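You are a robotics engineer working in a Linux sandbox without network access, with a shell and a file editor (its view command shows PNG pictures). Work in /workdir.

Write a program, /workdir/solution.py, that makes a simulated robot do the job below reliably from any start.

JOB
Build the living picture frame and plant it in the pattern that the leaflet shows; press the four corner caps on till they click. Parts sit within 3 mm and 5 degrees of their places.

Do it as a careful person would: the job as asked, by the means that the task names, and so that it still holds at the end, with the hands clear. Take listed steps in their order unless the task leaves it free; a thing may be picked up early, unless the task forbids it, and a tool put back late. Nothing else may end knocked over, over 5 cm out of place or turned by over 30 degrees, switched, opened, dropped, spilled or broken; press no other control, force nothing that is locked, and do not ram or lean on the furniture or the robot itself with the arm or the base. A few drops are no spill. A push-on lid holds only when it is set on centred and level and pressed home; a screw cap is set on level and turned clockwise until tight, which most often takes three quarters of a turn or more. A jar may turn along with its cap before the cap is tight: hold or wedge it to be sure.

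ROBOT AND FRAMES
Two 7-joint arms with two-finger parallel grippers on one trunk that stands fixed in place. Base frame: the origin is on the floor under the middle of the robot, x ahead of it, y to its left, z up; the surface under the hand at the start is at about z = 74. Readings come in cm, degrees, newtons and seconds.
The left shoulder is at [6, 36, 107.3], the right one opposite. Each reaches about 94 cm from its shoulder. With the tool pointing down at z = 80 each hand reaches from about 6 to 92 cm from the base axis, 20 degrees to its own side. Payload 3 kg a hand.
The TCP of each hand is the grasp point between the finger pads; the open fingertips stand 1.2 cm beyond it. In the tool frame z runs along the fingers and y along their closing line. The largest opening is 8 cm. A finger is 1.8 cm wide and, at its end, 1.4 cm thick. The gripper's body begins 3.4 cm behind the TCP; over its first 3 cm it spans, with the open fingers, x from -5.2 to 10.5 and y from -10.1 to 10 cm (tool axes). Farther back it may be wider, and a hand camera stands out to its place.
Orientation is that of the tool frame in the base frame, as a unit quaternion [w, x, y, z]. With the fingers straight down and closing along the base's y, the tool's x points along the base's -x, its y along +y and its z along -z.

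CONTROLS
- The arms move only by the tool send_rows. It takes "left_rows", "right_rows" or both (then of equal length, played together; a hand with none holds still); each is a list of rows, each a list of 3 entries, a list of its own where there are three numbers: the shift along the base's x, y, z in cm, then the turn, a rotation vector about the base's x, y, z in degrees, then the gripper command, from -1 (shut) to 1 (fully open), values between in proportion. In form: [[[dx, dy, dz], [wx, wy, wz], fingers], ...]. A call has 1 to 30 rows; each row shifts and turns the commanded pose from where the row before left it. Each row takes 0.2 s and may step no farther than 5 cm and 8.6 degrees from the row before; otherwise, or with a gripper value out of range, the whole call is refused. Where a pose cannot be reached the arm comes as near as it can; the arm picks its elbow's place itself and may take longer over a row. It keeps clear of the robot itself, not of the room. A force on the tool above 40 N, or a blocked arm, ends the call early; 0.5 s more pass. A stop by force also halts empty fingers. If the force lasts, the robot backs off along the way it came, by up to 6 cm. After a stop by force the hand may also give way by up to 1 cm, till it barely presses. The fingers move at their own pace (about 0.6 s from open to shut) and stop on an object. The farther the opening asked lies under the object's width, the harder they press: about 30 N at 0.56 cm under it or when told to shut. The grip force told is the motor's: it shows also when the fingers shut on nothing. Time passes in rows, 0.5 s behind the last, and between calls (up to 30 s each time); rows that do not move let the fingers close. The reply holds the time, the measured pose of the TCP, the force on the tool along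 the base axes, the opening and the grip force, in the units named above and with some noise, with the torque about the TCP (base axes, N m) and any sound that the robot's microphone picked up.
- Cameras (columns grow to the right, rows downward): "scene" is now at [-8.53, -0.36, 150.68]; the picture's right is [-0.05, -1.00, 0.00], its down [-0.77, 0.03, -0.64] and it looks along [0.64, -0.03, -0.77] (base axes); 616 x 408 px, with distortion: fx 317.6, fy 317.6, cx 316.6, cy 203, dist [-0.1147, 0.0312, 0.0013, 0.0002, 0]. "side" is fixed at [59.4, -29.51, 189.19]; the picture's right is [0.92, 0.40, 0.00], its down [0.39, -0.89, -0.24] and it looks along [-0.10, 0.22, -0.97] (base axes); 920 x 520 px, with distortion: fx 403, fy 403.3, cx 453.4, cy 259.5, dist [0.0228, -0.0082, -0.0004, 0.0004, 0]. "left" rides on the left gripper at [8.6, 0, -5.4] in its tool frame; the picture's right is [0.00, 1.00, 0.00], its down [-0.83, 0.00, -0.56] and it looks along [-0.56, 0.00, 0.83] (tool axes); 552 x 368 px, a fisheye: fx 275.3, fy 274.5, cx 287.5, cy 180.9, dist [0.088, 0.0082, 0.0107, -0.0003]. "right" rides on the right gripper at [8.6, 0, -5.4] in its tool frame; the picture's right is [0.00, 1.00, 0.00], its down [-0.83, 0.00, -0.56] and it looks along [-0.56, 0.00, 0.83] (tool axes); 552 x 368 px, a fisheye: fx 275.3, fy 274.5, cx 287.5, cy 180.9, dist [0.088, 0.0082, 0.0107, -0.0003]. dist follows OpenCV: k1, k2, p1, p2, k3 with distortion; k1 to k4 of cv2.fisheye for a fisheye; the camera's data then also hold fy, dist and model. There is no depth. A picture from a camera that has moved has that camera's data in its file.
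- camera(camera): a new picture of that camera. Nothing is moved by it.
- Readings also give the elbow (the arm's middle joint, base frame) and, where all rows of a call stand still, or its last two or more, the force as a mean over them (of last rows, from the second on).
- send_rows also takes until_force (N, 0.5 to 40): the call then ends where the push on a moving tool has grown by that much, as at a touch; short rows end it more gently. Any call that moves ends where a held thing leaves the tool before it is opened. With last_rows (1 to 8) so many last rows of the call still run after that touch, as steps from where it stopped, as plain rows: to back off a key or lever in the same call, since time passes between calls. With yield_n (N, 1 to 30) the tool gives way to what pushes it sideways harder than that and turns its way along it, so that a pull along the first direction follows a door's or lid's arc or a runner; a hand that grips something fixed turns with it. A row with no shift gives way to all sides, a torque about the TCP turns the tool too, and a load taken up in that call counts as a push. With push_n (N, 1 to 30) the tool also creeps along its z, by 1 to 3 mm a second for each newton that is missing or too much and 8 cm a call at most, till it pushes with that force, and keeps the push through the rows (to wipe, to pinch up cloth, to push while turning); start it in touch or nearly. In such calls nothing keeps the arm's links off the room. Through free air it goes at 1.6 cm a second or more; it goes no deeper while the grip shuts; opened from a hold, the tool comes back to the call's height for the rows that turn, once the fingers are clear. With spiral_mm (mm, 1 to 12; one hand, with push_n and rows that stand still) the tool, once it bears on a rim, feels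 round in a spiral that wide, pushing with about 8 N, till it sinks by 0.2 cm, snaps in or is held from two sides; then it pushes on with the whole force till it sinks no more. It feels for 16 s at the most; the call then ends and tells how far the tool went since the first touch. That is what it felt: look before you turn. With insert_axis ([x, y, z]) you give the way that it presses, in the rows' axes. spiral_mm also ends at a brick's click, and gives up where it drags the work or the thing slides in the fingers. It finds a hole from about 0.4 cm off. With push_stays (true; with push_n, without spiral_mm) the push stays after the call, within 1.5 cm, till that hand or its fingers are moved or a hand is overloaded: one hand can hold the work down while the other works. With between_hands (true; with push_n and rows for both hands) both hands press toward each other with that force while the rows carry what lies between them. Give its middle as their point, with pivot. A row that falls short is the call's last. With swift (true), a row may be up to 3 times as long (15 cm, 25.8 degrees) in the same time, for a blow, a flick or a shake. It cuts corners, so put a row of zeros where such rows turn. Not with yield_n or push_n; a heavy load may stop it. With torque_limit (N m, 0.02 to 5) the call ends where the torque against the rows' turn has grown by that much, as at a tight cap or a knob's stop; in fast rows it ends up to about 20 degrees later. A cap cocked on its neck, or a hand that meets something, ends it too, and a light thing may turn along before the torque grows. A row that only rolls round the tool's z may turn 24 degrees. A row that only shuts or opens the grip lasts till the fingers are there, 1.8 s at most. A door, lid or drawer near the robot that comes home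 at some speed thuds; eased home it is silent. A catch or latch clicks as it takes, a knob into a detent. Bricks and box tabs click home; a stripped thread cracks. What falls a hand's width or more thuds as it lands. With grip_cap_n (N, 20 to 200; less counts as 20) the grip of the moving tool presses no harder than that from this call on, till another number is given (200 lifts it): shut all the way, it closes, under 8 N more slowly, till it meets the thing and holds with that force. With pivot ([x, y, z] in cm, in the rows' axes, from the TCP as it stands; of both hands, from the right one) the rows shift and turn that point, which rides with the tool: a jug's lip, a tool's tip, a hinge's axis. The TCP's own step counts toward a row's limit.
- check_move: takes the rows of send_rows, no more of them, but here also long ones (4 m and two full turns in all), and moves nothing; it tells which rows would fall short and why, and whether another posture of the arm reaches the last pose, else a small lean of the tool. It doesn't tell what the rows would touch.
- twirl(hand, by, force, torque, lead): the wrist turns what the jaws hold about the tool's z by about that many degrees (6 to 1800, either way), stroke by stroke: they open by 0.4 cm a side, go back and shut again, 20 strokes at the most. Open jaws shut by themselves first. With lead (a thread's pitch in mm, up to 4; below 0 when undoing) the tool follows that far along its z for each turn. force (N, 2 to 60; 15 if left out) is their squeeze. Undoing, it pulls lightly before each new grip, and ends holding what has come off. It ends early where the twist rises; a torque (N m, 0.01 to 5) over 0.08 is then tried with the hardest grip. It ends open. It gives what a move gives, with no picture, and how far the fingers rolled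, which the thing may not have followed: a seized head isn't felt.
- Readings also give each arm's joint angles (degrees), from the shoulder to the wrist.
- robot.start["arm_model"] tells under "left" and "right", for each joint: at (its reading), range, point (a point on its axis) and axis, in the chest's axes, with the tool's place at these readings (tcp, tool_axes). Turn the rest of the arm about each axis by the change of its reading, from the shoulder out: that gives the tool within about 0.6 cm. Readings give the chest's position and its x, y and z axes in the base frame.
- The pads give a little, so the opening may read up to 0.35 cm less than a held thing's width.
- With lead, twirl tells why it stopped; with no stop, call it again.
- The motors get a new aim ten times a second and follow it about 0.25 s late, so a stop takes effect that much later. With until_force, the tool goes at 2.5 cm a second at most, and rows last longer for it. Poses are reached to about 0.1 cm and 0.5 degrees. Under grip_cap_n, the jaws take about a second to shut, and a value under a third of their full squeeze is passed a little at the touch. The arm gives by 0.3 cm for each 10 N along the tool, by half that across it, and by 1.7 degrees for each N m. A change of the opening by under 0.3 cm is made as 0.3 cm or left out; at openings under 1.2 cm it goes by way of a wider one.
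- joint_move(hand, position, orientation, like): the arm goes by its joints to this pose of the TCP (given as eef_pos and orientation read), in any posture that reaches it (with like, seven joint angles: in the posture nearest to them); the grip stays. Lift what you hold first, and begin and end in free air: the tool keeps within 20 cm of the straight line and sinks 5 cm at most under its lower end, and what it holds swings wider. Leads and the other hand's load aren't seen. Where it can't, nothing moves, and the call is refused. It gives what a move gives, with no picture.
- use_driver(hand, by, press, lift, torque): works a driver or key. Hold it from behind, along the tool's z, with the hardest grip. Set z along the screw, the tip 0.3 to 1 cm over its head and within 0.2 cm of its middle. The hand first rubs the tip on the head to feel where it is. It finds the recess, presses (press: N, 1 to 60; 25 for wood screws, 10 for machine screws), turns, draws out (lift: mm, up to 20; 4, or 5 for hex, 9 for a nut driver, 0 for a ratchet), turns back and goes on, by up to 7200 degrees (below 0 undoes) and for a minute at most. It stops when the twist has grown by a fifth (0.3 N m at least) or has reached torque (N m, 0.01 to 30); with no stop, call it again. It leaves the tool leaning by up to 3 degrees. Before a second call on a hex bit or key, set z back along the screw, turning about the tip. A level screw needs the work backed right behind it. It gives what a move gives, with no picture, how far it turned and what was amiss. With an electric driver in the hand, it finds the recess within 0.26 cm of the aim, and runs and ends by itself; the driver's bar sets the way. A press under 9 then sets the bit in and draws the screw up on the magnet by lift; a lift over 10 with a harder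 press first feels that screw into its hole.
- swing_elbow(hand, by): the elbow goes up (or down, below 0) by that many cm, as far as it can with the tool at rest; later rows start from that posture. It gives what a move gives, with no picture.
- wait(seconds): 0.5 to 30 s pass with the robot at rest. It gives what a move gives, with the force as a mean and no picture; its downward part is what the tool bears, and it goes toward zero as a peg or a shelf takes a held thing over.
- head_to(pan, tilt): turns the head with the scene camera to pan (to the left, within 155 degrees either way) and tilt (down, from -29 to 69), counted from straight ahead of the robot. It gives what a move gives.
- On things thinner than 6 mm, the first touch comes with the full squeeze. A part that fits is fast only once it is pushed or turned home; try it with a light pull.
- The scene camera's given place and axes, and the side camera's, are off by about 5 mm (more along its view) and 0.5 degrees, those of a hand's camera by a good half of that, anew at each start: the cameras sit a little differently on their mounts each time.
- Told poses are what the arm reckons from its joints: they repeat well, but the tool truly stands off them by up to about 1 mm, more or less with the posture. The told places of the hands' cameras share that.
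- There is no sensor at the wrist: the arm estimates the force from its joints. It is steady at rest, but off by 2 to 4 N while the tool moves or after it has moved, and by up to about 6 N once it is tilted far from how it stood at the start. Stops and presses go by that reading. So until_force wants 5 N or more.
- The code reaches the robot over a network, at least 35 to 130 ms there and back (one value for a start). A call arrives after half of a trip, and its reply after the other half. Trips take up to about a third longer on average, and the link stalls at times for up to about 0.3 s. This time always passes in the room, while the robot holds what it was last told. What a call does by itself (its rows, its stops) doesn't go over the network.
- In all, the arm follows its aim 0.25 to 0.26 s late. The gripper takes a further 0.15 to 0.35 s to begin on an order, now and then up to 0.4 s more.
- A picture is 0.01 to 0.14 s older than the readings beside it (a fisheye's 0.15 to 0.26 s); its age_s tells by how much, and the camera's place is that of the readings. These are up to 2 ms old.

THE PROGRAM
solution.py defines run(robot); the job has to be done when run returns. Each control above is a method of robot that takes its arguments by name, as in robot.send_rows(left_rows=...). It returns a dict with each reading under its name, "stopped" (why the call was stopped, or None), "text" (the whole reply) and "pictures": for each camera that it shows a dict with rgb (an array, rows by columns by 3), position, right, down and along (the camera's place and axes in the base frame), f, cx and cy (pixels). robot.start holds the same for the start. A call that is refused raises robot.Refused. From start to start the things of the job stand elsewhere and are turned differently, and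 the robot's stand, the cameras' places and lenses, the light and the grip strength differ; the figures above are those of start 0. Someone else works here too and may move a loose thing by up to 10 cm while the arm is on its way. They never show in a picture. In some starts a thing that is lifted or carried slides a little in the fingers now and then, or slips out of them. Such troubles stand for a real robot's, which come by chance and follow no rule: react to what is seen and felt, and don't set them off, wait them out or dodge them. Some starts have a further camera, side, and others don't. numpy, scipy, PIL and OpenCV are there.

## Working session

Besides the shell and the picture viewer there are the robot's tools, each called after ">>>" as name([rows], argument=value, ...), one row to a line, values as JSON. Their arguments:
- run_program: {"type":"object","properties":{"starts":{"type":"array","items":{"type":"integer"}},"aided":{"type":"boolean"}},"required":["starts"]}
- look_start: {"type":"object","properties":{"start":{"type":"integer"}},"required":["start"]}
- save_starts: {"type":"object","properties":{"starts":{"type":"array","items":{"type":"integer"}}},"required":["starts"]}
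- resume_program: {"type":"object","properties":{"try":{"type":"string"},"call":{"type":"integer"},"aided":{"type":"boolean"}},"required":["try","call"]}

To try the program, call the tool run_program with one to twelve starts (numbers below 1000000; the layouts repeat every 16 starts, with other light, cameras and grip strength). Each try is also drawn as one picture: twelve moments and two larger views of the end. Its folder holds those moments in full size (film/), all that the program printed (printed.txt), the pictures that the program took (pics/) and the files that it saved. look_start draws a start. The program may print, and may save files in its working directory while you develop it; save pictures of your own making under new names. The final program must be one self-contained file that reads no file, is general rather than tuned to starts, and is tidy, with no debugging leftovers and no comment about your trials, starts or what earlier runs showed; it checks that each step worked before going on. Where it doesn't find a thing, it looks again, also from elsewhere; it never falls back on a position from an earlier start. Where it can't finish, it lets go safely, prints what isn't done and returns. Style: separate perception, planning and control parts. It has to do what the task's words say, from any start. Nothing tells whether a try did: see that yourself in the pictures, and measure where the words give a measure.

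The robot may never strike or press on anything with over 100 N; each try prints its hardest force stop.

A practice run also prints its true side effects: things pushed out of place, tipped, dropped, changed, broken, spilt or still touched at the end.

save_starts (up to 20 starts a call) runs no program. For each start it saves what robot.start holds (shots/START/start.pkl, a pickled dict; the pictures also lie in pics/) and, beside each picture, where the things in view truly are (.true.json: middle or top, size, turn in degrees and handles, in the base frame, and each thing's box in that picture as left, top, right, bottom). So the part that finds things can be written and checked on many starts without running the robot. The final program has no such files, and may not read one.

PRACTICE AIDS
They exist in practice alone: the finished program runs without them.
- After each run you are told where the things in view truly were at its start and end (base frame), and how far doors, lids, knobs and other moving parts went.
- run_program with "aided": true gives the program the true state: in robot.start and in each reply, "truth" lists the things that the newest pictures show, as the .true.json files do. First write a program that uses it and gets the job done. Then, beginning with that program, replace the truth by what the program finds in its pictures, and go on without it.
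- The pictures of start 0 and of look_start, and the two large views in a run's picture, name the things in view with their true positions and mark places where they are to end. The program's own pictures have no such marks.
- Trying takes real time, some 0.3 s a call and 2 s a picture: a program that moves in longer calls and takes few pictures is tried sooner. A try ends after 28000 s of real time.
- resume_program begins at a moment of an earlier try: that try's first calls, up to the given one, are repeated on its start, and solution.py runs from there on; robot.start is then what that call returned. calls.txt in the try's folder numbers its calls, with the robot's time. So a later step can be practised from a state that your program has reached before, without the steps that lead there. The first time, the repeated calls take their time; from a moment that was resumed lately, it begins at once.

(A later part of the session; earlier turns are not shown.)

>>> run_program(starts=[181,182,183,184,185,186,187,188], aided=true)

```text
start 181: the program ran to its end; ended at 320 s after 209 calls; force stops 0; side effects: none; picture: runs/043_start181/film.png
truly, at the start (base frame, cm): long frame side middle [60.0, -14.0, 76.9], turned 0.0 degrees; short frame side middle [66.5, -25.0, 76.9], turned 0.0 degrees; long frame side middle [60.0, -19.5, 76.9], turned 0.0 degrees; short frame side middle [66.5, -30.2, 76.9], turned 0.0 degrees; long divider middle [46.5, 5.5, 76.8], turned -90.0 degrees; short divider middle [49.5, -26.0, 76.6], turned 0.0 degrees; short divider middle [49.5, -30.5, 76.6], turned 0.0 degrees; short divider middle [49.5, -35.0, 76.6], turned 0.0 degrees; purple echeveria plug middle [68.8, 26.7, 77.8], turned -98.0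 degrees; blue echeveria plug middle [45.4, 51.9, 77.5], turned 142.0 degrees; golden sedum plug middle [57.1, 52.6, 77.5], turned -57.0 degrees; houseleek plug middle [61.7, 29.1, 77.8], turned 3.0 degrees; houseleek plug middle [79.5, 35.7, 77.8], turned 67.0 degrees; golden sedum plug middle [67.1, 43.7, 77.9], turned 17.0 degrees; blue echeveria plug middle [69.8, 52.2, 77.5], turned -110.0 degrees; purple echeveria plug middle [64.2, 36.2, 77.8], turned -3.0 degrees
truly, at the end (base frame, cm): long frame side middle [55.5, 5.4, 78.1], turned 90.0 degrees; short frame side middle [62.0, 17.7, 78.1], turned 0.0 degrees; long frame side middle [68.3, 5.4, 78.1], turned 90.0 degrees; short frame side middle [61.9, -6.9, 78.1], turned 0.0 degrees; long divider middle [46.5, 5.5, 76.8], turned -90.0 degrees; short divider middle [49.5, -26.0, 76.6], turned 0.0 degrees; short divider middle [49.5, -30.5, 76.6], turned 0.0 degrees; short divider middle [49.5, -35.0, 76.6], turned 0.0 degrees; purple echeveria plug middle [68.8, 26.7, 77.8], turned -98.0 degrees; blue echeveria plug middle [45.4, 51.9, 77.5], turned 142.0 degrees; golden sedum plug middle [57.1, 52.6, 77.5], turned -57.0 degrees; houseleek plug middle [61.7, 29.1, 77.8], turned 3.0 degrees; houseleek plug middle [79.5, 35.7, 77.8], turned 67.0 degrees; golden sedum plug middle [67.1, 43.7, 77.9], turned 17.0 degrees; blue echeveria plug middle [69.8, 52.2, 77.5], turned -110.0 degrees; purple echeveria plug middle [64.2, 36.2, 77.8], turned -3.0 degrees
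Stopped, because enough. Not in place: cap at x 6.4, y 12.2 of the board; cap at x 6.4, y -12.2 of the board;

start 182: the program ran to its end; ended at 606 s after 337 calls; force stops 0; side effects: none; picture: runs/043_start182/film.png
truly, at the start (base frame, cm): long frame side middle [65.0, -14.0, 76.9], turned 0.0 degrees; short frame side middle [71.5, -25.0, 76.9], turned 0.0 degrees; long frame side middle [65.0, -19.5, 76.9], turned 0.0 degrees; short frame side middle [85.8, -25.4, 76.9], turned 103.0 degrees; long divider middle [51.5, 5.5, 76.8], turned -90.0 degrees; short divider middle [54.5, -26.0, 76.6], turned 0.0 degrees; short divider middle [54.5, -30.5, 76.6], turned 0.0 degrees; short divider middle [54.5, -35.0, 76.6], turned 0.0 degrees; purple echeveria plug middle [74.3, 23.5, 77.8], turned -117.0 degrees; blue echeveria plug middle [50.7, 49.4, 77.8], turned -30.0 degrees; golden sedum plug middle [73.0, 33.9, 77.9], turned -126.0 degrees; houseleek plug middle [56.5, 27.4, 77.8], turned -90.0 degrees; houseleek plug middle [63.7, 47.2, 77.8], turned -172.0 degrees; golden sedum plug middle [83.1, 44.3, 77.9], turned -18.0 degrees; blue echeveria plug middle [84.3, 31.7, 77.8], turned 42.0 degrees; purple echeveria plug middle [72.5, 44.7, 77.8], turned 93.0 degrees
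truly, at the end (base frame, cm): long frame side middle [61.4, 6.1, 78.1], turned 87.0 degrees; short frame side middle [68.4, 18.1, 78.1], turned -3.0 degrees; long frame side middle [74.2, 5.6, 78.1], turned 87.0 degrees; short frame side middle [67.2, -6.3, 78.1], turned -2.0 degrees; long divider middle [51.5, 5.5, 76.8], turned -90.0 degrees; short divider middle [54.5, -26.0, 76.6], turned 0.0 degrees; short divider middle [54.5, -30.5, 76.6], turned 0.0 degrees; short divider middle [54.5, -35.0, 76.6], turned 0.0 degrees; purple echeveria plug middle [74.3, 23.5, 77.8], turned -117.0 degrees; blue echeveria plug middle [50.7, 49.4, 77.8], turned -30.0 degrees; golden sedum plug middle [73.0, 33.9, 77.9], turned -126.0 degrees; houseleek plug middle [56.5, 27.4, 77.8], turned -90.0 degrees; houseleek plug middle [63.7, 47.2, 77.8], turned -172.0 degrees; golden sedum plug middle [83.1, 44.3, 77.9], turned -18.0 degrees; blue echeveria plug middle [84.3, 31.7, 77.8], turned 42.0 degrees; purple echeveria plug middle [72.5, 44.7, 77.8], turned 93.0 degrees
Stopped, because enough. Not in place: cap at x 6.4, y 12.2 of the board; cap at x 6.4, y -12.2 of the board;

start 183: the program ran to its end; ended at 329 s after 207 calls; force stops 0; side effects: none; picture: runs/043_start183/film.png
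truly, at the start (base frame, cm): long frame side middle [65.0, -29.0, 76.9], turned 0.0 degrees; short frame side middle [71.5, -40.0, 76.9], turned 0.0 degrees; long frame side middle [65.0, -34.5, 76.9], turned 0.0 degrees; short frame side middle [71.5, -45.2, 76.9], turned 0.0 degrees; long divider middle [51.5, -9.5, 76.8], turned -90.0 degrees; short divider middle [54.5, -41.0, 76.6], turned 0.0 degrees; short divider middle [54.5, -45.5, 76.6], turned 0.0 degrees; short divider middle [54.5, -50.0, 76.6], turned 0.0 degrees; purple echeveria plug middle [78.0, 34.0, 77.8], turned -4.0 degrees; blue echeveria plug middle [50.4, 31.7, 77.8], turned -173.0 degrees; golden sedum plug middle [82.1, 24.8, 77.9], turned 81.0 degrees; houseleek plug middle [67.5, 10.3, 77.8], turned 102.0 degrees; houseleek plug middle [69.9, 29.9, 77.8], turned -5.0 degrees; golden sedum plug middle [56.5, 21.2, 77.9], turned -90.0 degrees; blue echeveria plug middle [59.1, 33.2, 77.8], turned -142.0 degrees; purple echeveria plug middle [75.8, 11.2, 77.8], turned 47.0 degrees
truly, at the end (base frame, cm): long frame side middle [60.6, -9.4, 78.1], turned 90.0 degrees; short frame side middle [67.1, 2.8, 78.1], turned 0.0 degrees; long frame side middle [73.5, -9.5, 78.1], turned 90.0 degrees; short frame side middle [67.0, -21.7, 78.1], turned 0.0 degrees; long divider middle [51.5, -9.5, 76.8], turned -90.0 degrees; short divider middle [54.5, -41.0, 76.6], turned 0.0 degrees; short divider middle [54.5, -45.5, 76.6], turned 0.0 degrees; short divider middle [54.5, -50.0, 76.6], turned 0.0 degrees; purple echeveria plug middle [78.0, 34.0, 77.8], turned -4.0 degrees; blue echeveria plug middle [50.4, 31.7, 77.8], turned -173.0 degrees; golden sedum plug middle [82.1, 24.8,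 77.9], turned 81.0 degrees; houseleek plug middle [67.5, 10.3, 77.8], turned 102.0 degrees; houseleek plug middle [69.9, 29.9, 77.8], turned -5.0 degrees; golden sedum plug middle [56.5, 21.2, 77.9], turned -90.0 degrees; blue echeveria plug middle [59.1, 33.2, 77.8], turned -142.0 degrees; purple echeveria plug middle [75.8, 11.2, 77.8], turned 47.0 degrees
Stopped, because enough. Not in place: cap at x 6.4, y 12.2 of the board; cap at x 6.4, y -12.2 of the board;

start 184: the program ran to its end; ended at 332 s after 207 calls; force stops 0; side effects: none; picture: runs/043_start184/film.png
truly, at the start (base frame, cm): long frame side middle [60.0, -19.0, 76.9], turned 0.0 degrees; short frame side middle [79.9, -32.3, 76.9], turned -107.0 degrees; long frame side middle [60.0, -24.5, 76.9], turned 0.0 degrees; short frame side middle [66.5, -35.2, 76.9], turned 0.0 degrees; long divider middle [46.5, 0.5, 76.8], turned -90.0 degrees; short divider middle [49.5, -31.0, 76.6], turned 0.0 degrees; short divider middle [49.5, -35.5, 76.6], turned 0.0 degrees; short divider middle [49.5, -40.0, 76.6], turned 0.0 degrees; purple echeveria plug middle [44.8, 45.3, 77.8], turned -52.0 degrees; blue echeveria plug middle [53.7, 42.4, 77.8], turned 34.0 degrees; golden sedum plug middle [72.3, 28.2, 77.9], turned -76.0 degrees; houseleek plug middle [64.3, 22.1, 77.8], turned -157.0 degrees; houseleek plug middle [65.8, 28.9, 77.8], turned -87.0 degrees; golden sedum plug middle [51.5, 31.2, 77.9], turned -90.0 degrees; blue echeveria plug middle [79.4, 32.2, 77.8], turned -153.0 degrees; purple echeveria plug middle [72.6, 41.0, 77.8], turned 156.0 degrees
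truly, at the end (base frame, cm): long frame side middle [55.6, 0.4, 78.1], turned 90.0 degrees; short frame side middle [62.1, -11.8, 78.1], turned -180.0 degrees; long frame side middle [68.5, 0.4, 78.1], turned 90.0 degrees; short frame side middle [62.1, 12.7, 78.1], turned 0.0 degrees; long divider middle [46.5, 0.5, 76.8], turned -90.0 degrees; short divider middle [49.5, -31.0, 76.6], turned 0.0 degrees; short divider middle [49.5, -35.5, 76.6], turned 0.0 degrees; short divider middle [49.5, -40.0, 76.6], turned 0.0 degrees; purple echeveria plug middle [44.8, 45.3, 77.8], turned -52.0 degrees; blue echeveria plug middle [53.7, 42.4, 77.8], turned 34.0 degrees; golden sedum plug middle [72.3, 28.2, 77.9], turned -76.0 degrees; houseleek plug middle [64.3, 22.1, 77.8], turned -157.0 degrees; houseleek plug middle [65.8, 28.9, 77.8], turned -87.0 degrees; golden sedum plug middle [51.5, 31.2, 77.9], turned -90.0 degrees; blue echeveria plug middle [79.4, 32.2, 77.8], turned -153.0 degrees; purple echeveria plug middle [72.6, 41.0, 77.8], turned 156.0 degrees
Stopped, because enough. Not in place: cap at x 6.4, y 12.2 of the board; cap at x 6.4, y -12.2 of the board;

start 185: the program ran to its end; ended at 331 s after 212 calls; force stops 0; side effects: none; picture: runs/043_start185/film.png
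truly, at the start (base frame, cm): long frame side middle [70.0, -19.0, 76.9], turned 0.0 degrees; short frame side middle [76.5, -30.0, 76.9], turned 0.0 degrees; long frame side middle [70.0, -24.5, 76.9], turned 0.0 degrees; short frame side middle [81.6, -45.2, 76.8], turned -120.0 degrees; long divider middle [56.5, 0.5, 76.8], turned -90.0 degrees; short divider middle [59.5, -31.0, 76.6], turned 0.0 degrees; short divider middle [59.5, -35.5, 76.6], turned 0.0 degrees; short divider middle [59.5, -40.0, 76.6], turned 0.0 degrees; purple echeveria plug middle [76.1, 21.4, 77.8], turned -153.0 degrees; blue echeveria plug middle [61.8, 44.2, 77.8], turned -93.0 degrees; golden sedum plug middle [83.3, 32.5, 77.9], turned -89.0 degrees; houseleek plug middle [61.5, 22.4, 77.8], turned -90.0 degrees; houseleek plug middle [53.6, 41.7, 77.8], turned -4.0 degrees; golden sedum plug middle [73.2, 37.8, 77.9], turned -37.0 degrees; blue echeveria plug middle [90.1, 40.5, 77.8], turned -153.0 degrees; purple echeveria plug middle [73.8, 47.7, 77.3], turned 83.0 degrees
truly, at the end (base frame, cm): long frame side middle [65.6, 0.4, 78.1], turned 90.0 degrees; short frame side middle [72.0, 12.8, 78.1], turned 0.0 degrees; long frame side middle [78.5, 0.5, 78.1], turned 90.0 degrees; short frame side middle [72.2, -11.8, 78.1], turned -180.0 degrees; long divider middle [56.5, 0.5, 76.8], turned -90.0 degrees; short divider middle [59.5, -31.0, 76.6], turned 0.0 degrees; short divider middle [59.5, -35.5, 76.6], turned 0.0 degrees; short divider middle [59.5, -40.0, 76.6], turned 0.0 degrees; purple echeveria plug middle [76.1, 21.4, 77.8], turned -153.0 degrees; blue echeveria plug middle [61.8, 44.2, 77.8], turned -93.0 degrees; golden sedum plug middle [83.3,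 32.5, 77.9], turned -89.0 degrees; houseleek plug middle [61.5, 22.4, 77.8], turned -90.0 degrees; houseleek plug middle [53.6, 41.7, 77.8], turned -4.0 degrees; golden sedum plug middle [73.2, 37.8, 77.9], turned -37.0 degrees; blue echeveria plug middle [90.1, 40.5, 77.8], turned -153.0 degrees; purple echeveria plug middle [73.8, 47.7, 77.3], turned 83.0 degrees
Stopped, because enough. Not in place: cap at x 6.4, y 12.2 of the board; cap at x 6.4, y -12.2 of the board;

start 186: the program ran to its end; ended at 326 s after 214 calls; force stops 0; side effects: none; picture: runs/043_start186/film.png
truly, at the start (base frame, cm): long frame side middle [50.0, -29.0, 76.9], turned 0.0 degrees; short frame side middle [56.5, -40.0, 76.9], turned 0.0 degrees; long frame side middle [50.0, -34.5, 76.9], turned 0.0 degrees; short frame side middle [67.9, -45.7, 76.9], turned -96.0 degrees; long divider middle [36.5, -9.5, 76.8], turned -90.0 degrees; short divider middle [39.5, -41.0, 76.6], turned 0.0 degrees; short divider middle [39.5, -45.5, 76.6], turned 0.0 degrees; short divider middle [39.5, -50.0, 76.6], turned 0.0 degrees; purple echeveria plug middle [34.2, 31.8, 77.8], turned 128.0 degrees; blue echeveria plug middle [41.5, 30.0, 77.8], turned -90.0 degrees; golden sedum plug middle [57.0, 19.8, 77.9], turned 85.0 degrees; houseleek plug middle [57.6, 12.2, 77.8], turned -162.0 degrees; houseleek plug middle [69.6, 30.9, 77.8], turned -97.0 degrees; golden sedum plug middle [52.7, 29.0, 77.9], turned -2.0 degrees; blue echeveria plug middle [70.5, 20.3, 77.8], turned 60.0 degrees; purple echeveria plug middle [63.4, 35.0, 77.8], turned -93.0 degrees
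truly, at the end (base frame, cm): long frame side middle [45.5, -9.6, 78.1], turned 90.0 degrees; short frame side middle [52.0, 2.6, 78.1], turned 0.0 degrees; long frame side middle [58.4, -9.7, 78.1], turned 90.0 degrees; short frame side middle [51.8, -21.9, 78.1], turned 180.0 degrees; long divider middle [36.5, -9.5, 76.8], turned -90.0 degrees; short divider middle [39.5, -41.0, 76.6], turned 0.0 degrees; short divider middle [39.5, -45.5, 76.6], turned 0.0 degrees; short divider middle [39.5, -50.0, 76.6], turned 0.0 degrees; purple echeveria plug middle [34.2, 31.8, 77.8], turned 128.0 degrees; blue echeveria plug middle [41.5, 30.0, 77.8], turned -90.0 degrees; golden sedum plug middle [57.0, 19.8, 77.9], turned 85.0 degrees; houseleek plug middle [57.6, 12.2, 77.8], turned -162.0 degrees; houseleek plug middle [69.6, 30.9, 77.8], turned -97.0 degrees; golden sedum plug middle [52.7, 29.0, 77.9], turned -2.0 degrees; blue echeveria plug middle [70.5, 20.3, 77.8], turned 60.0 degrees; purple echeveria plug middle [63.4, 35.0, 77.8], turned -93.0 degrees
Stopped, because enough. Not in place: cap at x 6.4, y 12.2 of the board; cap at x 6.4, y -12.2 of the board;

start 187: the program ran to its end; ended at 404 s after 261 calls; force stops 0; side effects: none; picture: runs/043_start187/film.png
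truly, at the start (base frame, cm): long frame side middle [55.0, -19.0, 76.9], turned 0.0 degrees; short frame side middle [61.5, -30.0, 76.9], turned 0.0 degrees; long frame side middle [55.0, -24.5, 76.9], turned 0.0 degrees; short frame side middle [61.5, -35.2, 76.9], turned 0.0 degrees; long divider middle [41.5, 0.5, 76.8], turned -90.0 degrees; short divider middle [44.5, -31.0, 76.6], turned 0.0 degrees; short divider middle [44.5, -35.5, 76.6], turned 0.0 degrees; short divider middle [44.5, -40.0, 76.6], turned 0.0 degrees; purple echeveria plug middle [62.9, 18.4, 77.8], turned 163.0 degrees; blue echeveria plug middle [48.5, 43.2, 77.8], turned 100.0 degrees; golden sedum plug middle [73.0, 39.0, 77.9], turned 92.0 degrees; houseleek plug middle [46.5, 22.4, 77.8], turned -90.0 degrees; houseleek plug middle [40.2, 39.8, 77.8], turned -9.0 degrees; golden sedum plug middle [64.5, 40.2, 77.9], turned -178.0 degrees; blue echeveria plug middle [55.4, 47.0, 77.4], turned -177.0 degrees; purple echeveria plug middle [71.6, 27.9, 77.8], turned 176.0 degrees
truly, at the end (base frame, cm): long frame side middle [50.5, 0.7, 78.1], turned 90.0 degrees; short frame side middle [57.0, 12.9, 78.1], turned 0.0 degrees; long frame side middle [63.4, 0.7, 78.1], turned 90.0 degrees; short frame side middle [56.9, -11.6, 78.1], turned 0.0 degrees; long divider middle [41.5, 0.5, 76.8], turned -90.0 degrees; short divider middle [44.5, -31.0, 76.6], turned 0.0 degrees; short divider middle [44.5, -35.5, 76.6], turned 0.0 degrees; short divider middle [44.5, -40.0, 76.6], turned 0.0 degrees; purple echeveria plug middle [62.9, 18.4, 77.8], turned 163.0 degrees; blue echeveria plug middle [48.5, 43.2, 77.8], turned 100.0 degrees; golden sedum plug middle [73.0, 39.0, 77.9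], turned 92.0 degrees; houseleek plug middle [46.5, 22.4, 77.8], turned -90.0 degrees; houseleek plug middle [40.2, 39.8, 77.8], turned -9.0 degrees; golden sedum plug middle [64.5, 40.2, 77.9], turned -178.0 degrees; blue echeveria plug middle [55.4, 47.0, 77.4], turned -177.0 degrees; purple echeveria plug middle [71.6, 27.9, 77.8], turned 176.0 degrees
Stopped, because enough. Not in place: cap at x 6.4, y 12.2 of the board; cap at x 6.4, y -12.2 of the board;

start 188: the program ran to its end; ended at 356 s after 231 calls; force stops 0; side effects: none; picture: runs/043_start188/film.png
truly, at the start (base frame, cm): long frame side middle [65.0, -24.0, 76.9], turned 0.0 degrees; short frame side middle [71.5, -35.0, 76.9], turned 0.0 degrees; long frame side middle [65.0, -29.5, 76.9], turned 0.0 degrees; short frame side middle [71.5, -40.2, 76.9], turned 0.0 degrees; long divider middle [51.5, -4.5, 76.8], turned -90.0 degrees; short divider middle [54.5, -36.0, 76.6], turned 0.0 degrees; short divider middle [54.5, -40.5, 76.6], turned 0.0 degrees; short divider middle [54.5, -45.0, 76.6], turned 0.0 degrees; purple echeveria plug middle [69.8, 17.3, 77.8], turned -91.0 degrees; blue echeveria plug middle [53.0, 35.0, 77.8], turned -120.0 degrees; golden sedum plug middle [82.8, 27.6, 77.9], turned 65.0 degrees; houseleek plug middle [56.5, 17.4, 77.8], turned -90.0 degrees; houseleek plug middle [71.9, 37.5, 77.8], turned 98.0 degrees; golden sedum plug middle [77.5, 13.6, 77.9], turned -76.0 degrees; blue echeveria plug middle [66.0, 26.2, 77.8], turned -90.0 degrees; purple echeveria plug middle [74.3, 25.7, 77.8], turned -151.0 degrees
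truly, at the end (base frame, cm): long frame side middle [73.4, -4.5, 78.1], turned 90.0 degrees; short frame side middle [66.9, 7.8, 78.1], turned 0.0 degrees; long frame side middle [60.5, -4.4, 78.1], turned 90.0 degrees; short frame side middle [66.9, -16.8, 78.1], turned 0.0 degrees; long divider middle [51.5, -4.5, 76.8], turned -90.0 degrees; short divider middle [54.5, -36.0, 76.6], turned 0.0 degrees; short divider middle [54.5, -40.5, 76.6], turned 0.0 degrees; short divider middle [54.5, -45.0, 76.6], turned 0.0 degrees; purple echeveria plug middle [69.8, 17.3, 77.8], turned -91.0 degrees; blue echeveria plug middle [53.0, 35.0, 77.8], turned -120.0 degrees; golden sedum plug middle [82.8, 27.6, 77.9], turned 65.0 degrees; houseleek plug middle [56.5, 17.4, 77.8], turned -90.0 degrees; houseleek plug middle [71.9, 37.5, 77.8], turned 98.0 degrees; golden sedum plug middle [77.5, 13.6, 77.9], turned -76.0 degrees; blue echeveria plug middle [66.0, 26.2, 77.8], turned -90.0 degrees; purple echeveria plug middle [74.3, 25.7, 77.8], turned -151.0 degrees
Stopped, because enough. Not in place: cap at x 6.4, y 12.2 of the board; cap at x 6.4, y -12.2 of the board;
```

```bash
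cd /workdir; ls; ls runs | tail -12; grep -E 'WORK|spiral|Mishap|rise' runs/043_*/trace.txt | cut -c1-200 | head -120
```

```text
dev
pics
runs
shots
solution.py
src
start0
042_start177
042_start178
042_start179
042_start180
043_start181
043_start182
043_start183
043_start184
043_start185
043_start186
043_start187
043_start188
runs/043_start181/trace.txt:[101 p24 170s]   rise 4.17 [-0.04 -0.04] F [-0.6  1.4 -0.4]
runs/043_start181/trace.txt:[105 p25 176s]   rise 0.03 [0.13 0.04] F [0.4 0.5 0.8]
runs/043_start181/trace.txt:[132 p29 214s]   rise 4.09 [-0.    0.01] F [-1.   1.   0.5]
runs/043_start181/trace.txt:[136 p30 220s]   rise 0.04 [-0.19  0.04] F [-0.3  1.   1.2]
runs/043_start181/trace.txt:[163 p34 260s]   rise 2.23 [ 0.04 -0.  ] F [0.3 0.7 1.3]
runs/043_start181/trace.txt:[168 p35 266s]   rise 0.05 [0.05 0.21] F [0.5 0.5 1.9]
runs/043_start181/trace.txt:[195 p39 303s]   rise 2.37 [-0.01  0.05] F [-0.2  2.6  1.5]
runs/043_start181/trace.txt:[199 p40 308s]   rise 0.07 [ 0.   -0.16] F [-0.1  3.7  2. ]
runs/043_start182/trace.txt:[98 p24 169s]   rise 4.15 [ 0.01 -0.07] F [-0.5 -1.4  1.8]
runs/043_start182/trace.txt:[102 p25 176s]   rise 0.04 [ 0.29 -0.01] F [-1.4 -1.4  2.9]
runs/043_start182/trace.txt:[129 p29 214s]   rise 4.67 [-0.02 -0.08] F [-0.8 -1.7  0. ]
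runs/043_start182/trace.txt:[132 p30 236s]   spiral None ["right joints allow a turn about the tool's z of: [210.0, -180.0]", 'the right tool went since the first touch: [0.06, 0.23, -0.09]']
runs/043_start182/trace.txt:[134 p30 238s]   rise -0.06 [0.07 0.21] F [-1.5  0.3  1.1]
runs/043_start182/trace.txt:[161 p34 279s]   rise 2.37 [-0.03  0.04] F [-1.1  2.4  2.3]
runs/043_start182/trace.txt:[165 p35 283s]   rise 1.37 [-0.03  0.16] F [-0.8 -0.5 -0.1]
runs/043_start182/trace.txt:[170 p35 290s]   rise 1.23 [-0.22  0.19] F [-1.  -1.7  1.3]
runs/043_start182/trace.txt:[170 p35 290s]   WORK 1 True
runs/043_start182/trace.txt:[175 p35 297s]   rise 1.26 [0.01 0.17] F [-1.4 -0.9  1.4]
runs/043_start182/trace.txt:[175 p35 297s]   WORK -1 True
runs/043_start182/trace.txt:[190 p39 314s] Mishap: the short side at x 0.0, y 12.3 of the board does not sit in its place.
runs/043_start182/trace.txt:[206 p43 367s]   spiral None ["left joints allow a turn about the tool's z of: [230.0, -140.0]", 'the left tool went since the first touch: [0.29, -0.32, 0.01]']
runs/043_start182/trace.txt:[225 p47 422s]   spiral None ["left joints allow a turn about the tool's z of: [230.0, -140.0]", 'the left tool went since the first touch: [0.03, -0.43, -0.03]']
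runs/043_start182/trace.txt:[243 p51 472s]   spiral None ["left joints allow a turn about the tool's z of: [230.0, -140.0]", 'the left tool went since the first touch: [0.32, -0.06, 0.02]']
runs/043_start182/trace.txt:[281 p59 529s]   rise 2.87 [-0.01  0.04] F [-0.9  1.1  0.5]
runs/043_start182/trace.txt:[284 p60 534s]   spiral stopped in row 4 (left hand): it sank and bears again, or is held from two sides; the commanded pose is now the measured one ["left joints allow a t
runs/043_start182/trace.txt:[286 p60 536s]   rise 0.09 [0.  0.2] F [-0.5  0.4  1.8]
runs/043_start182/trace.txt:[316 p64 581s]   rise 2.39 [0.03 0.07] F [0.2 2.4 2. ]
runs/043_start182/trace.txt:[320 p65 584s]   rise 1.98 [ 0.02 -0.03] F [-1.6  3.2  1.6]
runs/043_start182/trace.txt:[325 p65 591s]   rise 0.05 [-0.14 -0.03] F [-0.1 -0.3  2.3]
runs/043_start182/trace.txt:[325 p65 591s]   WORK 1 False
runs/043_start183/trace.txt:[100 p24 175s]   rise 4.13 [-0.02 -0.01] F [-0.6 -0.8  2. ]
runs/043_start183/trace.txt:[104 p25 181s]   rise 0.02 [ 0.29 -0.03] F [-0.7 -0.2  2.1]
runs/043_start183/trace.txt:[131 p29 220s]   rise 4.10 [0.04 0.01] F [-1.5  1.   1.1]
runs/043_start183/trace.txt:[135 p30 227s]   rise -0.03 [-0.17 -0.  ] F [-0.3  0.1  1.9]
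runs/043_start183/trace.txt:[162 p34 267s]   rise 2.30 [-0.04  0.03] F [-0.9  0.4  2.4]
runs/043_start183/trace.txt:[166 p35 272s]   rise 0.04 [0.02 0.12] F [-2.6 -3.6  3.3]
runs/043_start183/trace.txt:[193 p39 312s]   rise 2.38 [0.05 0.  ] F [-1.5 -0.9  1.4]
runs/043_start183/trace.txt:[197 p40 317s]   rise 0.05 [ 0.03 -0.08] F [-1.1  1.8  2.4]
runs/043_start184/trace.txt:[99 p24 173s]   rise 4.08 [0.04 0.  ] F [ 0.6 -0.4  0.5]
runs/043_start184/trace.txt:[103 p25 180s]   rise 0.04 [ 0.25 -0.04] F [ 1.6 -1.6  1.4]
runs/043_start184/trace.txt:[131 p29 220s]   rise 4.13 [ 0.03 -0.01] F [ 1.9 -0.7  1.8]
runs/043_start184/trace.txt:[135 p30 227s]   rise -0.01 [-0.05  0.03] F [ 1.4 -0.9  0.9]
runs/043_start184/trace.txt:[162 p34 268s]   rise 2.38 [-0.01 -0.04] F [1.8 0.1 0.2]
runs/043_start184/trace.txt:[166 p35 274s]   rise 0.05 [0.03 0.15] F [ 0.7 -1.9  1.1]
runs/043_start184/trace.txt:[193 p39 314s]   rise 2.31 [ 0.04 -0.02] F [1.6 0.3 2. ]
runs/043_start184/trace.txt:[197 p40 320s]   rise 0.03 [ 0.08 -0.06] F [2.1 2.4 1.2]
runs/043_start185/trace.txt:[100 p24 172s]   rise 4.12 [ 0.03 -0.01] F [-0.2 -2.4 -0.2]
runs/043_start185/trace.txt:[104 p25 178s]   rise 0.11 [ 0.28 -0.02] F [ 0.5 -1.8  2. ]
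runs/043_start185/trace.txt:[131 p29 216s]   rise 4.22 [ 0.04 -0.02] F [2.  0.9 0.9]
runs/043_start185/trace.txt:[135 p30 222s]   rise 0.01 [-0.06  0.06] F [ 1.3 -3.9  1.5]
runs/043_start185/trace.txt:[162 p34 262s]   rise 2.34 [0.01 0.  ] F [ 2.2 -0.5 -1. ]
runs/043_start185/trace.txt:[166 p35 266s]   rise 1.75 [0.02 0.08] F [ 1.3 -1.   0.4]
runs/043_start185/trace.txt:[171 p35 273s]   rise -0.01 [-0.19  0.18] F [ 0.6 -3.3  6.7]
runs/043_start185/trace.txt:[171 p35 273s]   WORK 1 False
runs/043_start185/trace.txt:[198 p39 313s]   rise 2.41 [-0.02  0.04] F [ 1.  -0.8  1.5]
runs/043_start185/trace.txt:[202 p40 319s]   rise 0.07 [-0.08 -0.04] F [2.8 1.3 0.7]
runs/043_start186/trace.txt:[98 p24 165s]   rise 4.05 [-0.03 -0.01] F [-2.1 -0.4  1.3]
runs/043_start186/trace.txt:[102 p25 172s]   rise 0.06 [0.2  0.01] F [-1.1 -0.8  2.1]
runs/043_start186/trace.txt:[130 p29 211s]   rise 4.09 [0.03 0.04] F [-1.8  0.9  2.7]
runs/043_start186/trace.txt:[134 p30 218s]   rise 0.01 [-0.23  0.03] F [ 0.9 -1.2  2.4]
runs/043_start186/trace.txt:[166 p34 263s]   rise 2.31 [0.01 0.04] F [-1.2  0.3  1.4]
runs/043_start186/trace.txt:[170 p35 268s]   rise 0.05 [0.04 0.1 ] F [-0.2 -4.1  2.8]
runs/043_start186/trace.txt:[200 p39 310s]   rise 2.37 [-0.03  0.01] F [-1.9 -1.1 -0.2]
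runs/043_start186/trace.txt:[204 p40 315s]   rise 0.06 [ 0.02 -0.12] F [-1.2  0.9  3. ]
runs/043_start187/trace.txt:[87 p22 152s] Mishap: the long side slipped out of the fingers.
runs/043_start187/trace.txt:[111 p27 190s] Mishap: the long side slipped out of the fingers.
runs/043_start187/trace.txt:[147 p34 245s]   rise 4.17 [ 0.02 -0.01] F [-1.3 -1.7  0.4]
runs/043_start187/trace.txt:[151 p35 252s]   rise 0.07 [ 0.18 -0.  ] F [-2.7 -1.3  0.2]
runs/043_start187/trace.txt:[181 p39 293s]   rise 4.05 [-0.04 -0.06] F [-2.7 -2.2 -0.7]
runs/043_start187/trace.txt:[185 p40 300s]   rise 0.02 [-0.26 -0.  ] F [-0.1 -2.1  0.9]
runs/043_start187/trace.txt:[215 p44 343s]   rise 2.34 [ 0.03 -0.07] F [-1.7 -1.5  0.4]
runs/043_start187/trace.txt:[219 p45 348s]   rise 0.08 [0.02 0.12] F [-1.7 -4.  -0.8]
runs/043_start187/trace.txt:[247 p49 387s]   rise 2.40 [-0.02  0.01] F [-1.8 -1.   2. ]
runs/043_start187/trace.txt:[251 p50 393s]   rise 0.06 [ 0.04 -0.07] F [-2.6  1.3  0.4]
runs/043_start188/trace.txt:[88 p22 154s] Mishap: the long side slipped out of the fingers.
runs/043_start188/trace.txt:[124 p29 206s]   rise 4.03 [ 0.03 -0.01] F [0.  1.4 1.4]
runs/043_start188/trace.txt:[128 p30 213s]   rise 0.01 [0.3  0.06] F [-0.5 -0.2  0.9]
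runs/043_start188/trace.txt:[155 p34 251s]   rise 4.09 [-0.  0.] F [0.  0.2 1.4]
runs/043_start188/trace.txt:[159 p35 257s]   rise 0.01 [-0.21  0.02] F [-1.4  0.   2.1]
runs/043_start188/trace.txt:[186 p39 296s]   rise 2.26 [-0.01  0.01] F [-0.4 -0.5  1.5]
runs/043_start188/trace.txt:[190 p40 302s]   rise 0.04 [-0.04  0.21] F [-0.3 -0.9  2.7]
runs/043_start188/trace.txt:[217 p44 340s]   rise 2.32 [0.02 0.05] F [-1.5  1.3  2.3]
runs/043_start188/trace.txt:[221 p45 345s]   rise 0.06 [-0.01 -0.03] F [0.1 1.1 3.3]
```

```bash
cd /workdir; cat dev/ex13.py; cat dev/trace.py; wc -l src/*.py
```

```text
# sides only; the long ones are not pushed outwards (or only one is), so that short sides catch on the laps
_plan1 = plan_next
def plan_next(scene, arms):
    if scene.open_slots[0].kind is CAP or _R.t > 700: raise Unfinished('enough')
    return _plan1(scene, arms)
_seat, _low, _send = Hands.seat_side, Hands.lower_into, Arm.send
_mode = [None]; _k = [0]
def _seat2(self, arm, slot, goal):
    _mode[0] = slot.kind
    try: return _seat(self, arm, slot, goal)
    finally: _mode[0] = None
def _send2(self, steps, **o):
    steps = np.array(steps, float)
    if len(steps) == 1 and not o and abs(np.linalg.norm(steps[0, :2]) - PLAY - .06) < 1e-6 and steps[0, 2] == 0:
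        if _mode[0] is LONG_SIDE: steps *= -0.3
        else: _k[0] += 1; steps[0, 0] += 0.1 * (-1) ** (_k[0] + int(abs(_R.start['left_eef_pos'][0]) * 1000))
    return _send(self, steps, **o)
Hands.seat_side, Arm.send = _seat2, _send2
_wrap(Hands, 'work_past_laps', after=lambda r, b, t, h, a, g, e: _say('  WORK', e, r))
# ---- development tracer (never part of the final file)
import pickle as _pickle, time as _time, resource as _resource, traceback as _traceback
np.set_printoptions(precision=2, suppress=True, linewidth=200)
class _Logged:
    def __init__(s, robot):
        s.r, s.start, s.Refused, s.n, s.pics, s.t, s.truth = robot, robot.start, robot.Refused, 0, 0, 0.0, None
        s.f = open('log.pkl', 'wb') if 'REPLAY' not in globals() else None
        s.dump(('start', {}, robot.start))
    def dump(s, e):
        r = {k: v for k, v in e[2].items() if k != 'text'}; r['text'] = '\n'.join(l for l in e[2].get('text', '').splitlines() if 'heard' in l or e[0] == 'check_move')
        if 'pictures' in r: r['pictures'] = {c: {k: v for k, v in p.items() if k != 'rgb'} for c, p in r['pictures'].items()}
        if s.f: _pickle.dump((e[0], e[1], r), s.f); s.f.flush()
    def __getattr__(s, name):
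        def call(**kw):
            r = getattr(s.r, name)(**kw); s.n += 1; s.pics += name == 'camera'; s.t = r.get('time', s.t)
            if name == 'camera': s.truth = r.get('truth')
            s.dump((name, kw, r))
            if 'spiral_mm' in kw: _say('  spiral', r.get('stopped'), [l for l in r['text'].splitlines() if not l.startswith(('left_', 'right_', 'chest', 'head', 'time'))])
            heard = [l for l in r.get('text', '').splitlines() if 'heard' in l]
            if heard or (r.get('stopped') and 'as much as was asked' not in r['stopped']): _say('!!', heard, r.get('stopped'))
            return r
        return call
_R = None; _J = None
import builtins as _b, sys as _sys
_out = open('trace.txt', 'w') if 'REPLAY' not in globals() else _sys.stdout
def _say(*a): _b.print('[%d p%d %.0fs]' % (_R.n, _R.pics, _R.t), *a, file=_out, flush=True)
def print(*a):
    _say(*a)
    if not str(a[0]).startswith('Mishap'): _b.print(str(a[0])[:110])
def _six(p): return np.r_[p[:3, 3], rotation_vector(p)]
class _P(_pickle.Pickler):
    def persistent_id(s, o):
        if isinstance(o, type) and o in (Scene, Bench, Part, Slot, Boxes): return ('class', o.__name__)
        if isinstance(o, Kind): return ('kind', o.name)
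        if isinstance(o, View): return ('view', o.pic, o.args, o.eye.correction.tolist(), o.eye.mat_colour.tolist())
_snaps = open('snaps.pkl', 'wb')
def _keep(name, *a):
    import io; b = io.BytesIO(); _P(b).dump(a); _pickle.dump((name, _R.n, _R.pics, b.getvalue()), _snaps); _snaps.flush()
def _wrap(owner, name, before=None, after=None):
    get, put = (owner.get, owner.__setitem__) if isinstance(owner, dict) else (lambda n: getattr(owner, n), lambda n, v: setattr(owner, n, v))
    f = get(name)
    def g(*a, **k):
        t = _time.process_time(); b = before(*a, **k) if before else None
        r = f(*a, **k)
        if after: after(r, b, _time.process_time() - t, *a, **k)
        return r
    put(name, g)
def _leg(l, part):
    a, b, r = l.tool_at(part), l.goal @ l.grasp, l.arm.reach
    return f'{l.arm.name[0]} c{l.cost:.1f} o{l.opening:.1f} k{l.skew:.0f} g{l.grasp[:3,3].round(1).tolist()} yaw {r.yaw_and_roll(a)[0]:.0f}>{r.yaw_and_roll(b)[0]:.0f} tilt {angle_between(a[:3,2],-Z):.0f}>{angle_between(b[:3,2],-Z):.0f}'
def _part(p): return f'{p.plant} {p.kind.name} {p.place.round(1).tolist()} t{p.tilt:.0f}'.strip()
_G = globals()
_wrap(_G, 'calibrate_on_board', after=lambda r, b, t, g, v, **k: _say('cal', None if r is None else _six(r), _six(v[0].eye.correction), len(v)))
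_wrap(_G, 'measure_mat', after=lambda r, *a: _say('mat', r))
_wrap(_G, 'read_pattern', after=lambda r, *a: _say('pattern', r))
def _plan(r): return [None] if r is None else [_part(r.part), '->', r.slot, *([_leg(l, r.part) for l in r.legs] if isinstance(r, Transfer) else ['PRESS'])]
_wrap(_G, 'plan_next', after=lambda r, b, t, *a: _say('PLAN %.1fs' % t, *_plan(r)))
_wrap(_G, 'plan_next', lambda s, arms: _keep('plan', s))
def _tag(v, b, t, a): v.pic, v.args = _R.pics, (a.pose[:3, 3].tolist(), a.width)
_wrap(Arm, 'look', after=_tag)
for _n in ('search', 'track', 'track_held', 'board_in', 'board_among', 'examine', 'stranger_near'): _wrap(Scene, _n, lambda *a, _n=_n: _keep(_n, *a))
_wrap(Scene, 'board_among', after=lambda r, b, t, s, v, bd: _say('  among %.1fs' % t, None if r is None else _six(inverse(bd) @ r)[[0, 1, 5]]))
_wrap(Scene, 'search', lambda s, *a: list(s.parts), lambda r, b, t, s, *a: _say('search %.1fs' % t, 'dropped', [_part(p) for p in b if p not in s.parts], 'new', [_part(p) for p in s.parts if p not in b], 'missing', [k.name for k in KINDS if s.missing(k)], 'MB', _resource.getrusage(0).ru_maxrss // 1024))
_wrap(Scene, 'track', lambda s, p, *a: p.pose, lambda r, b, t, s, p, v, *a: _say('  track', r, _six(inverse(b) @ p.pose), 'sup %.2f' % agreement(p.kind, p.pose, [v], s.blockers(p))))
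_wrap(Scene, 'track_held', lambda s, p, *a: p.pose, lambda r, b, t, s, p, v, bl, *u: _say('  held', _six(inverse(v.tool) @ p.pose @ inverse(b) @ v.tool), 'sup %.2f' % agreement(p.kind, p.pose, [v], bl.grown(-.05))))
_wrap(Scene, 'board_in', after=lambda r, b, t, s, v, bd, u=Boxes(): _say('  board', None if r is None else _six(inverse(bd) @ r)[[0, 1, 5]], '%.2f' % agreement(s.assembly, bd if r is None else r, v, u + boxes_of(p for p in s.parts if p in s.loose or not p.kind.is_slat).grown(.25)), _six(inverse(s.bench.site) @ s.bench.board)[[0, 1, 5]]))
_wrap(Scene, 'examine', after=lambda r, b, t, s, slot, p, v, bd: _say('  examine', r, len(v), (p.pose - bd @ slot.pose)[:3, 3], np.array(slot.misfit(bd, p.pose))))
_wrap(Arm, 'take_hold', after=lambda r, b, t, a, p, w: _say('  hold %.2f' % a.width))
_wrap(Hands, 'line_up', after=lambda r, b, t, h, a, *x: _say('  lined', (a.load.pose - r)[:2, 3], rotation_vector(a.load.pose @ inverse(r))))
_wrap(Hands, 'lower_into', after=lambda r, b, t, h, a, g, *x, **k: _say('  rise %.2f' % a.rise_over(g), (a.load.pose - g)[:2, 3], 'F', a.force))
_wrap(_G, 'speck_drift', after=lambda r, *a: _say('  drift %.1f' % r))
_wrap(_G, 'landing_error', after=lambda r, *a: _say('  landed %.2f %d' % r))
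_wrap(Job, 'plan_replanting', lambda j: [str(s) for s in j.scene.open_slots if s.kind is PLUG and s.part], lambda r, b, t, j: b and _say('REPLANT %.1fs' % t, b, *_plan(r)))
_wrap(Arm, 'unwind', after=lambda r, b, t, a, g: _say('  unwind', a.name, a.winding))
_wrap(Arm, 'raise_elbow', lambda a: a.winding, lambda r, b, t, a: _say('  elbow', a.name, b, a.winding))
_wrap(Hands, 'touch_board', after=lambda r, *a: _say('touch', r))
_run = run
def run(robot):
    global _R
    _R = _Logged(robot)
    try:
        _run(_R)
        if 'truth' in robot.start: _R.camera(camera='scene')
    except Exception as e:
        _say(_traceback.format_exc()); _b.print('CRASH', repr(e)[:150])
    finally: _say('END cpu %.0f' % _time.process_time(), 'MB', _resource.getrusage(0).ru_maxrss // 1024)
   185 src/10_geometry.py
   193 src/20_kit.py
   154 src/30_views.py
   168 src/35_fit.py
   151 src/40_bench.py
   269 src/45_find.py
   286 src/50_scene.py
   520 src/60_plan.py
   174 src/70_control.py
   325 src/75_skills.py
   221 src/80_job.py
  2646 total
```

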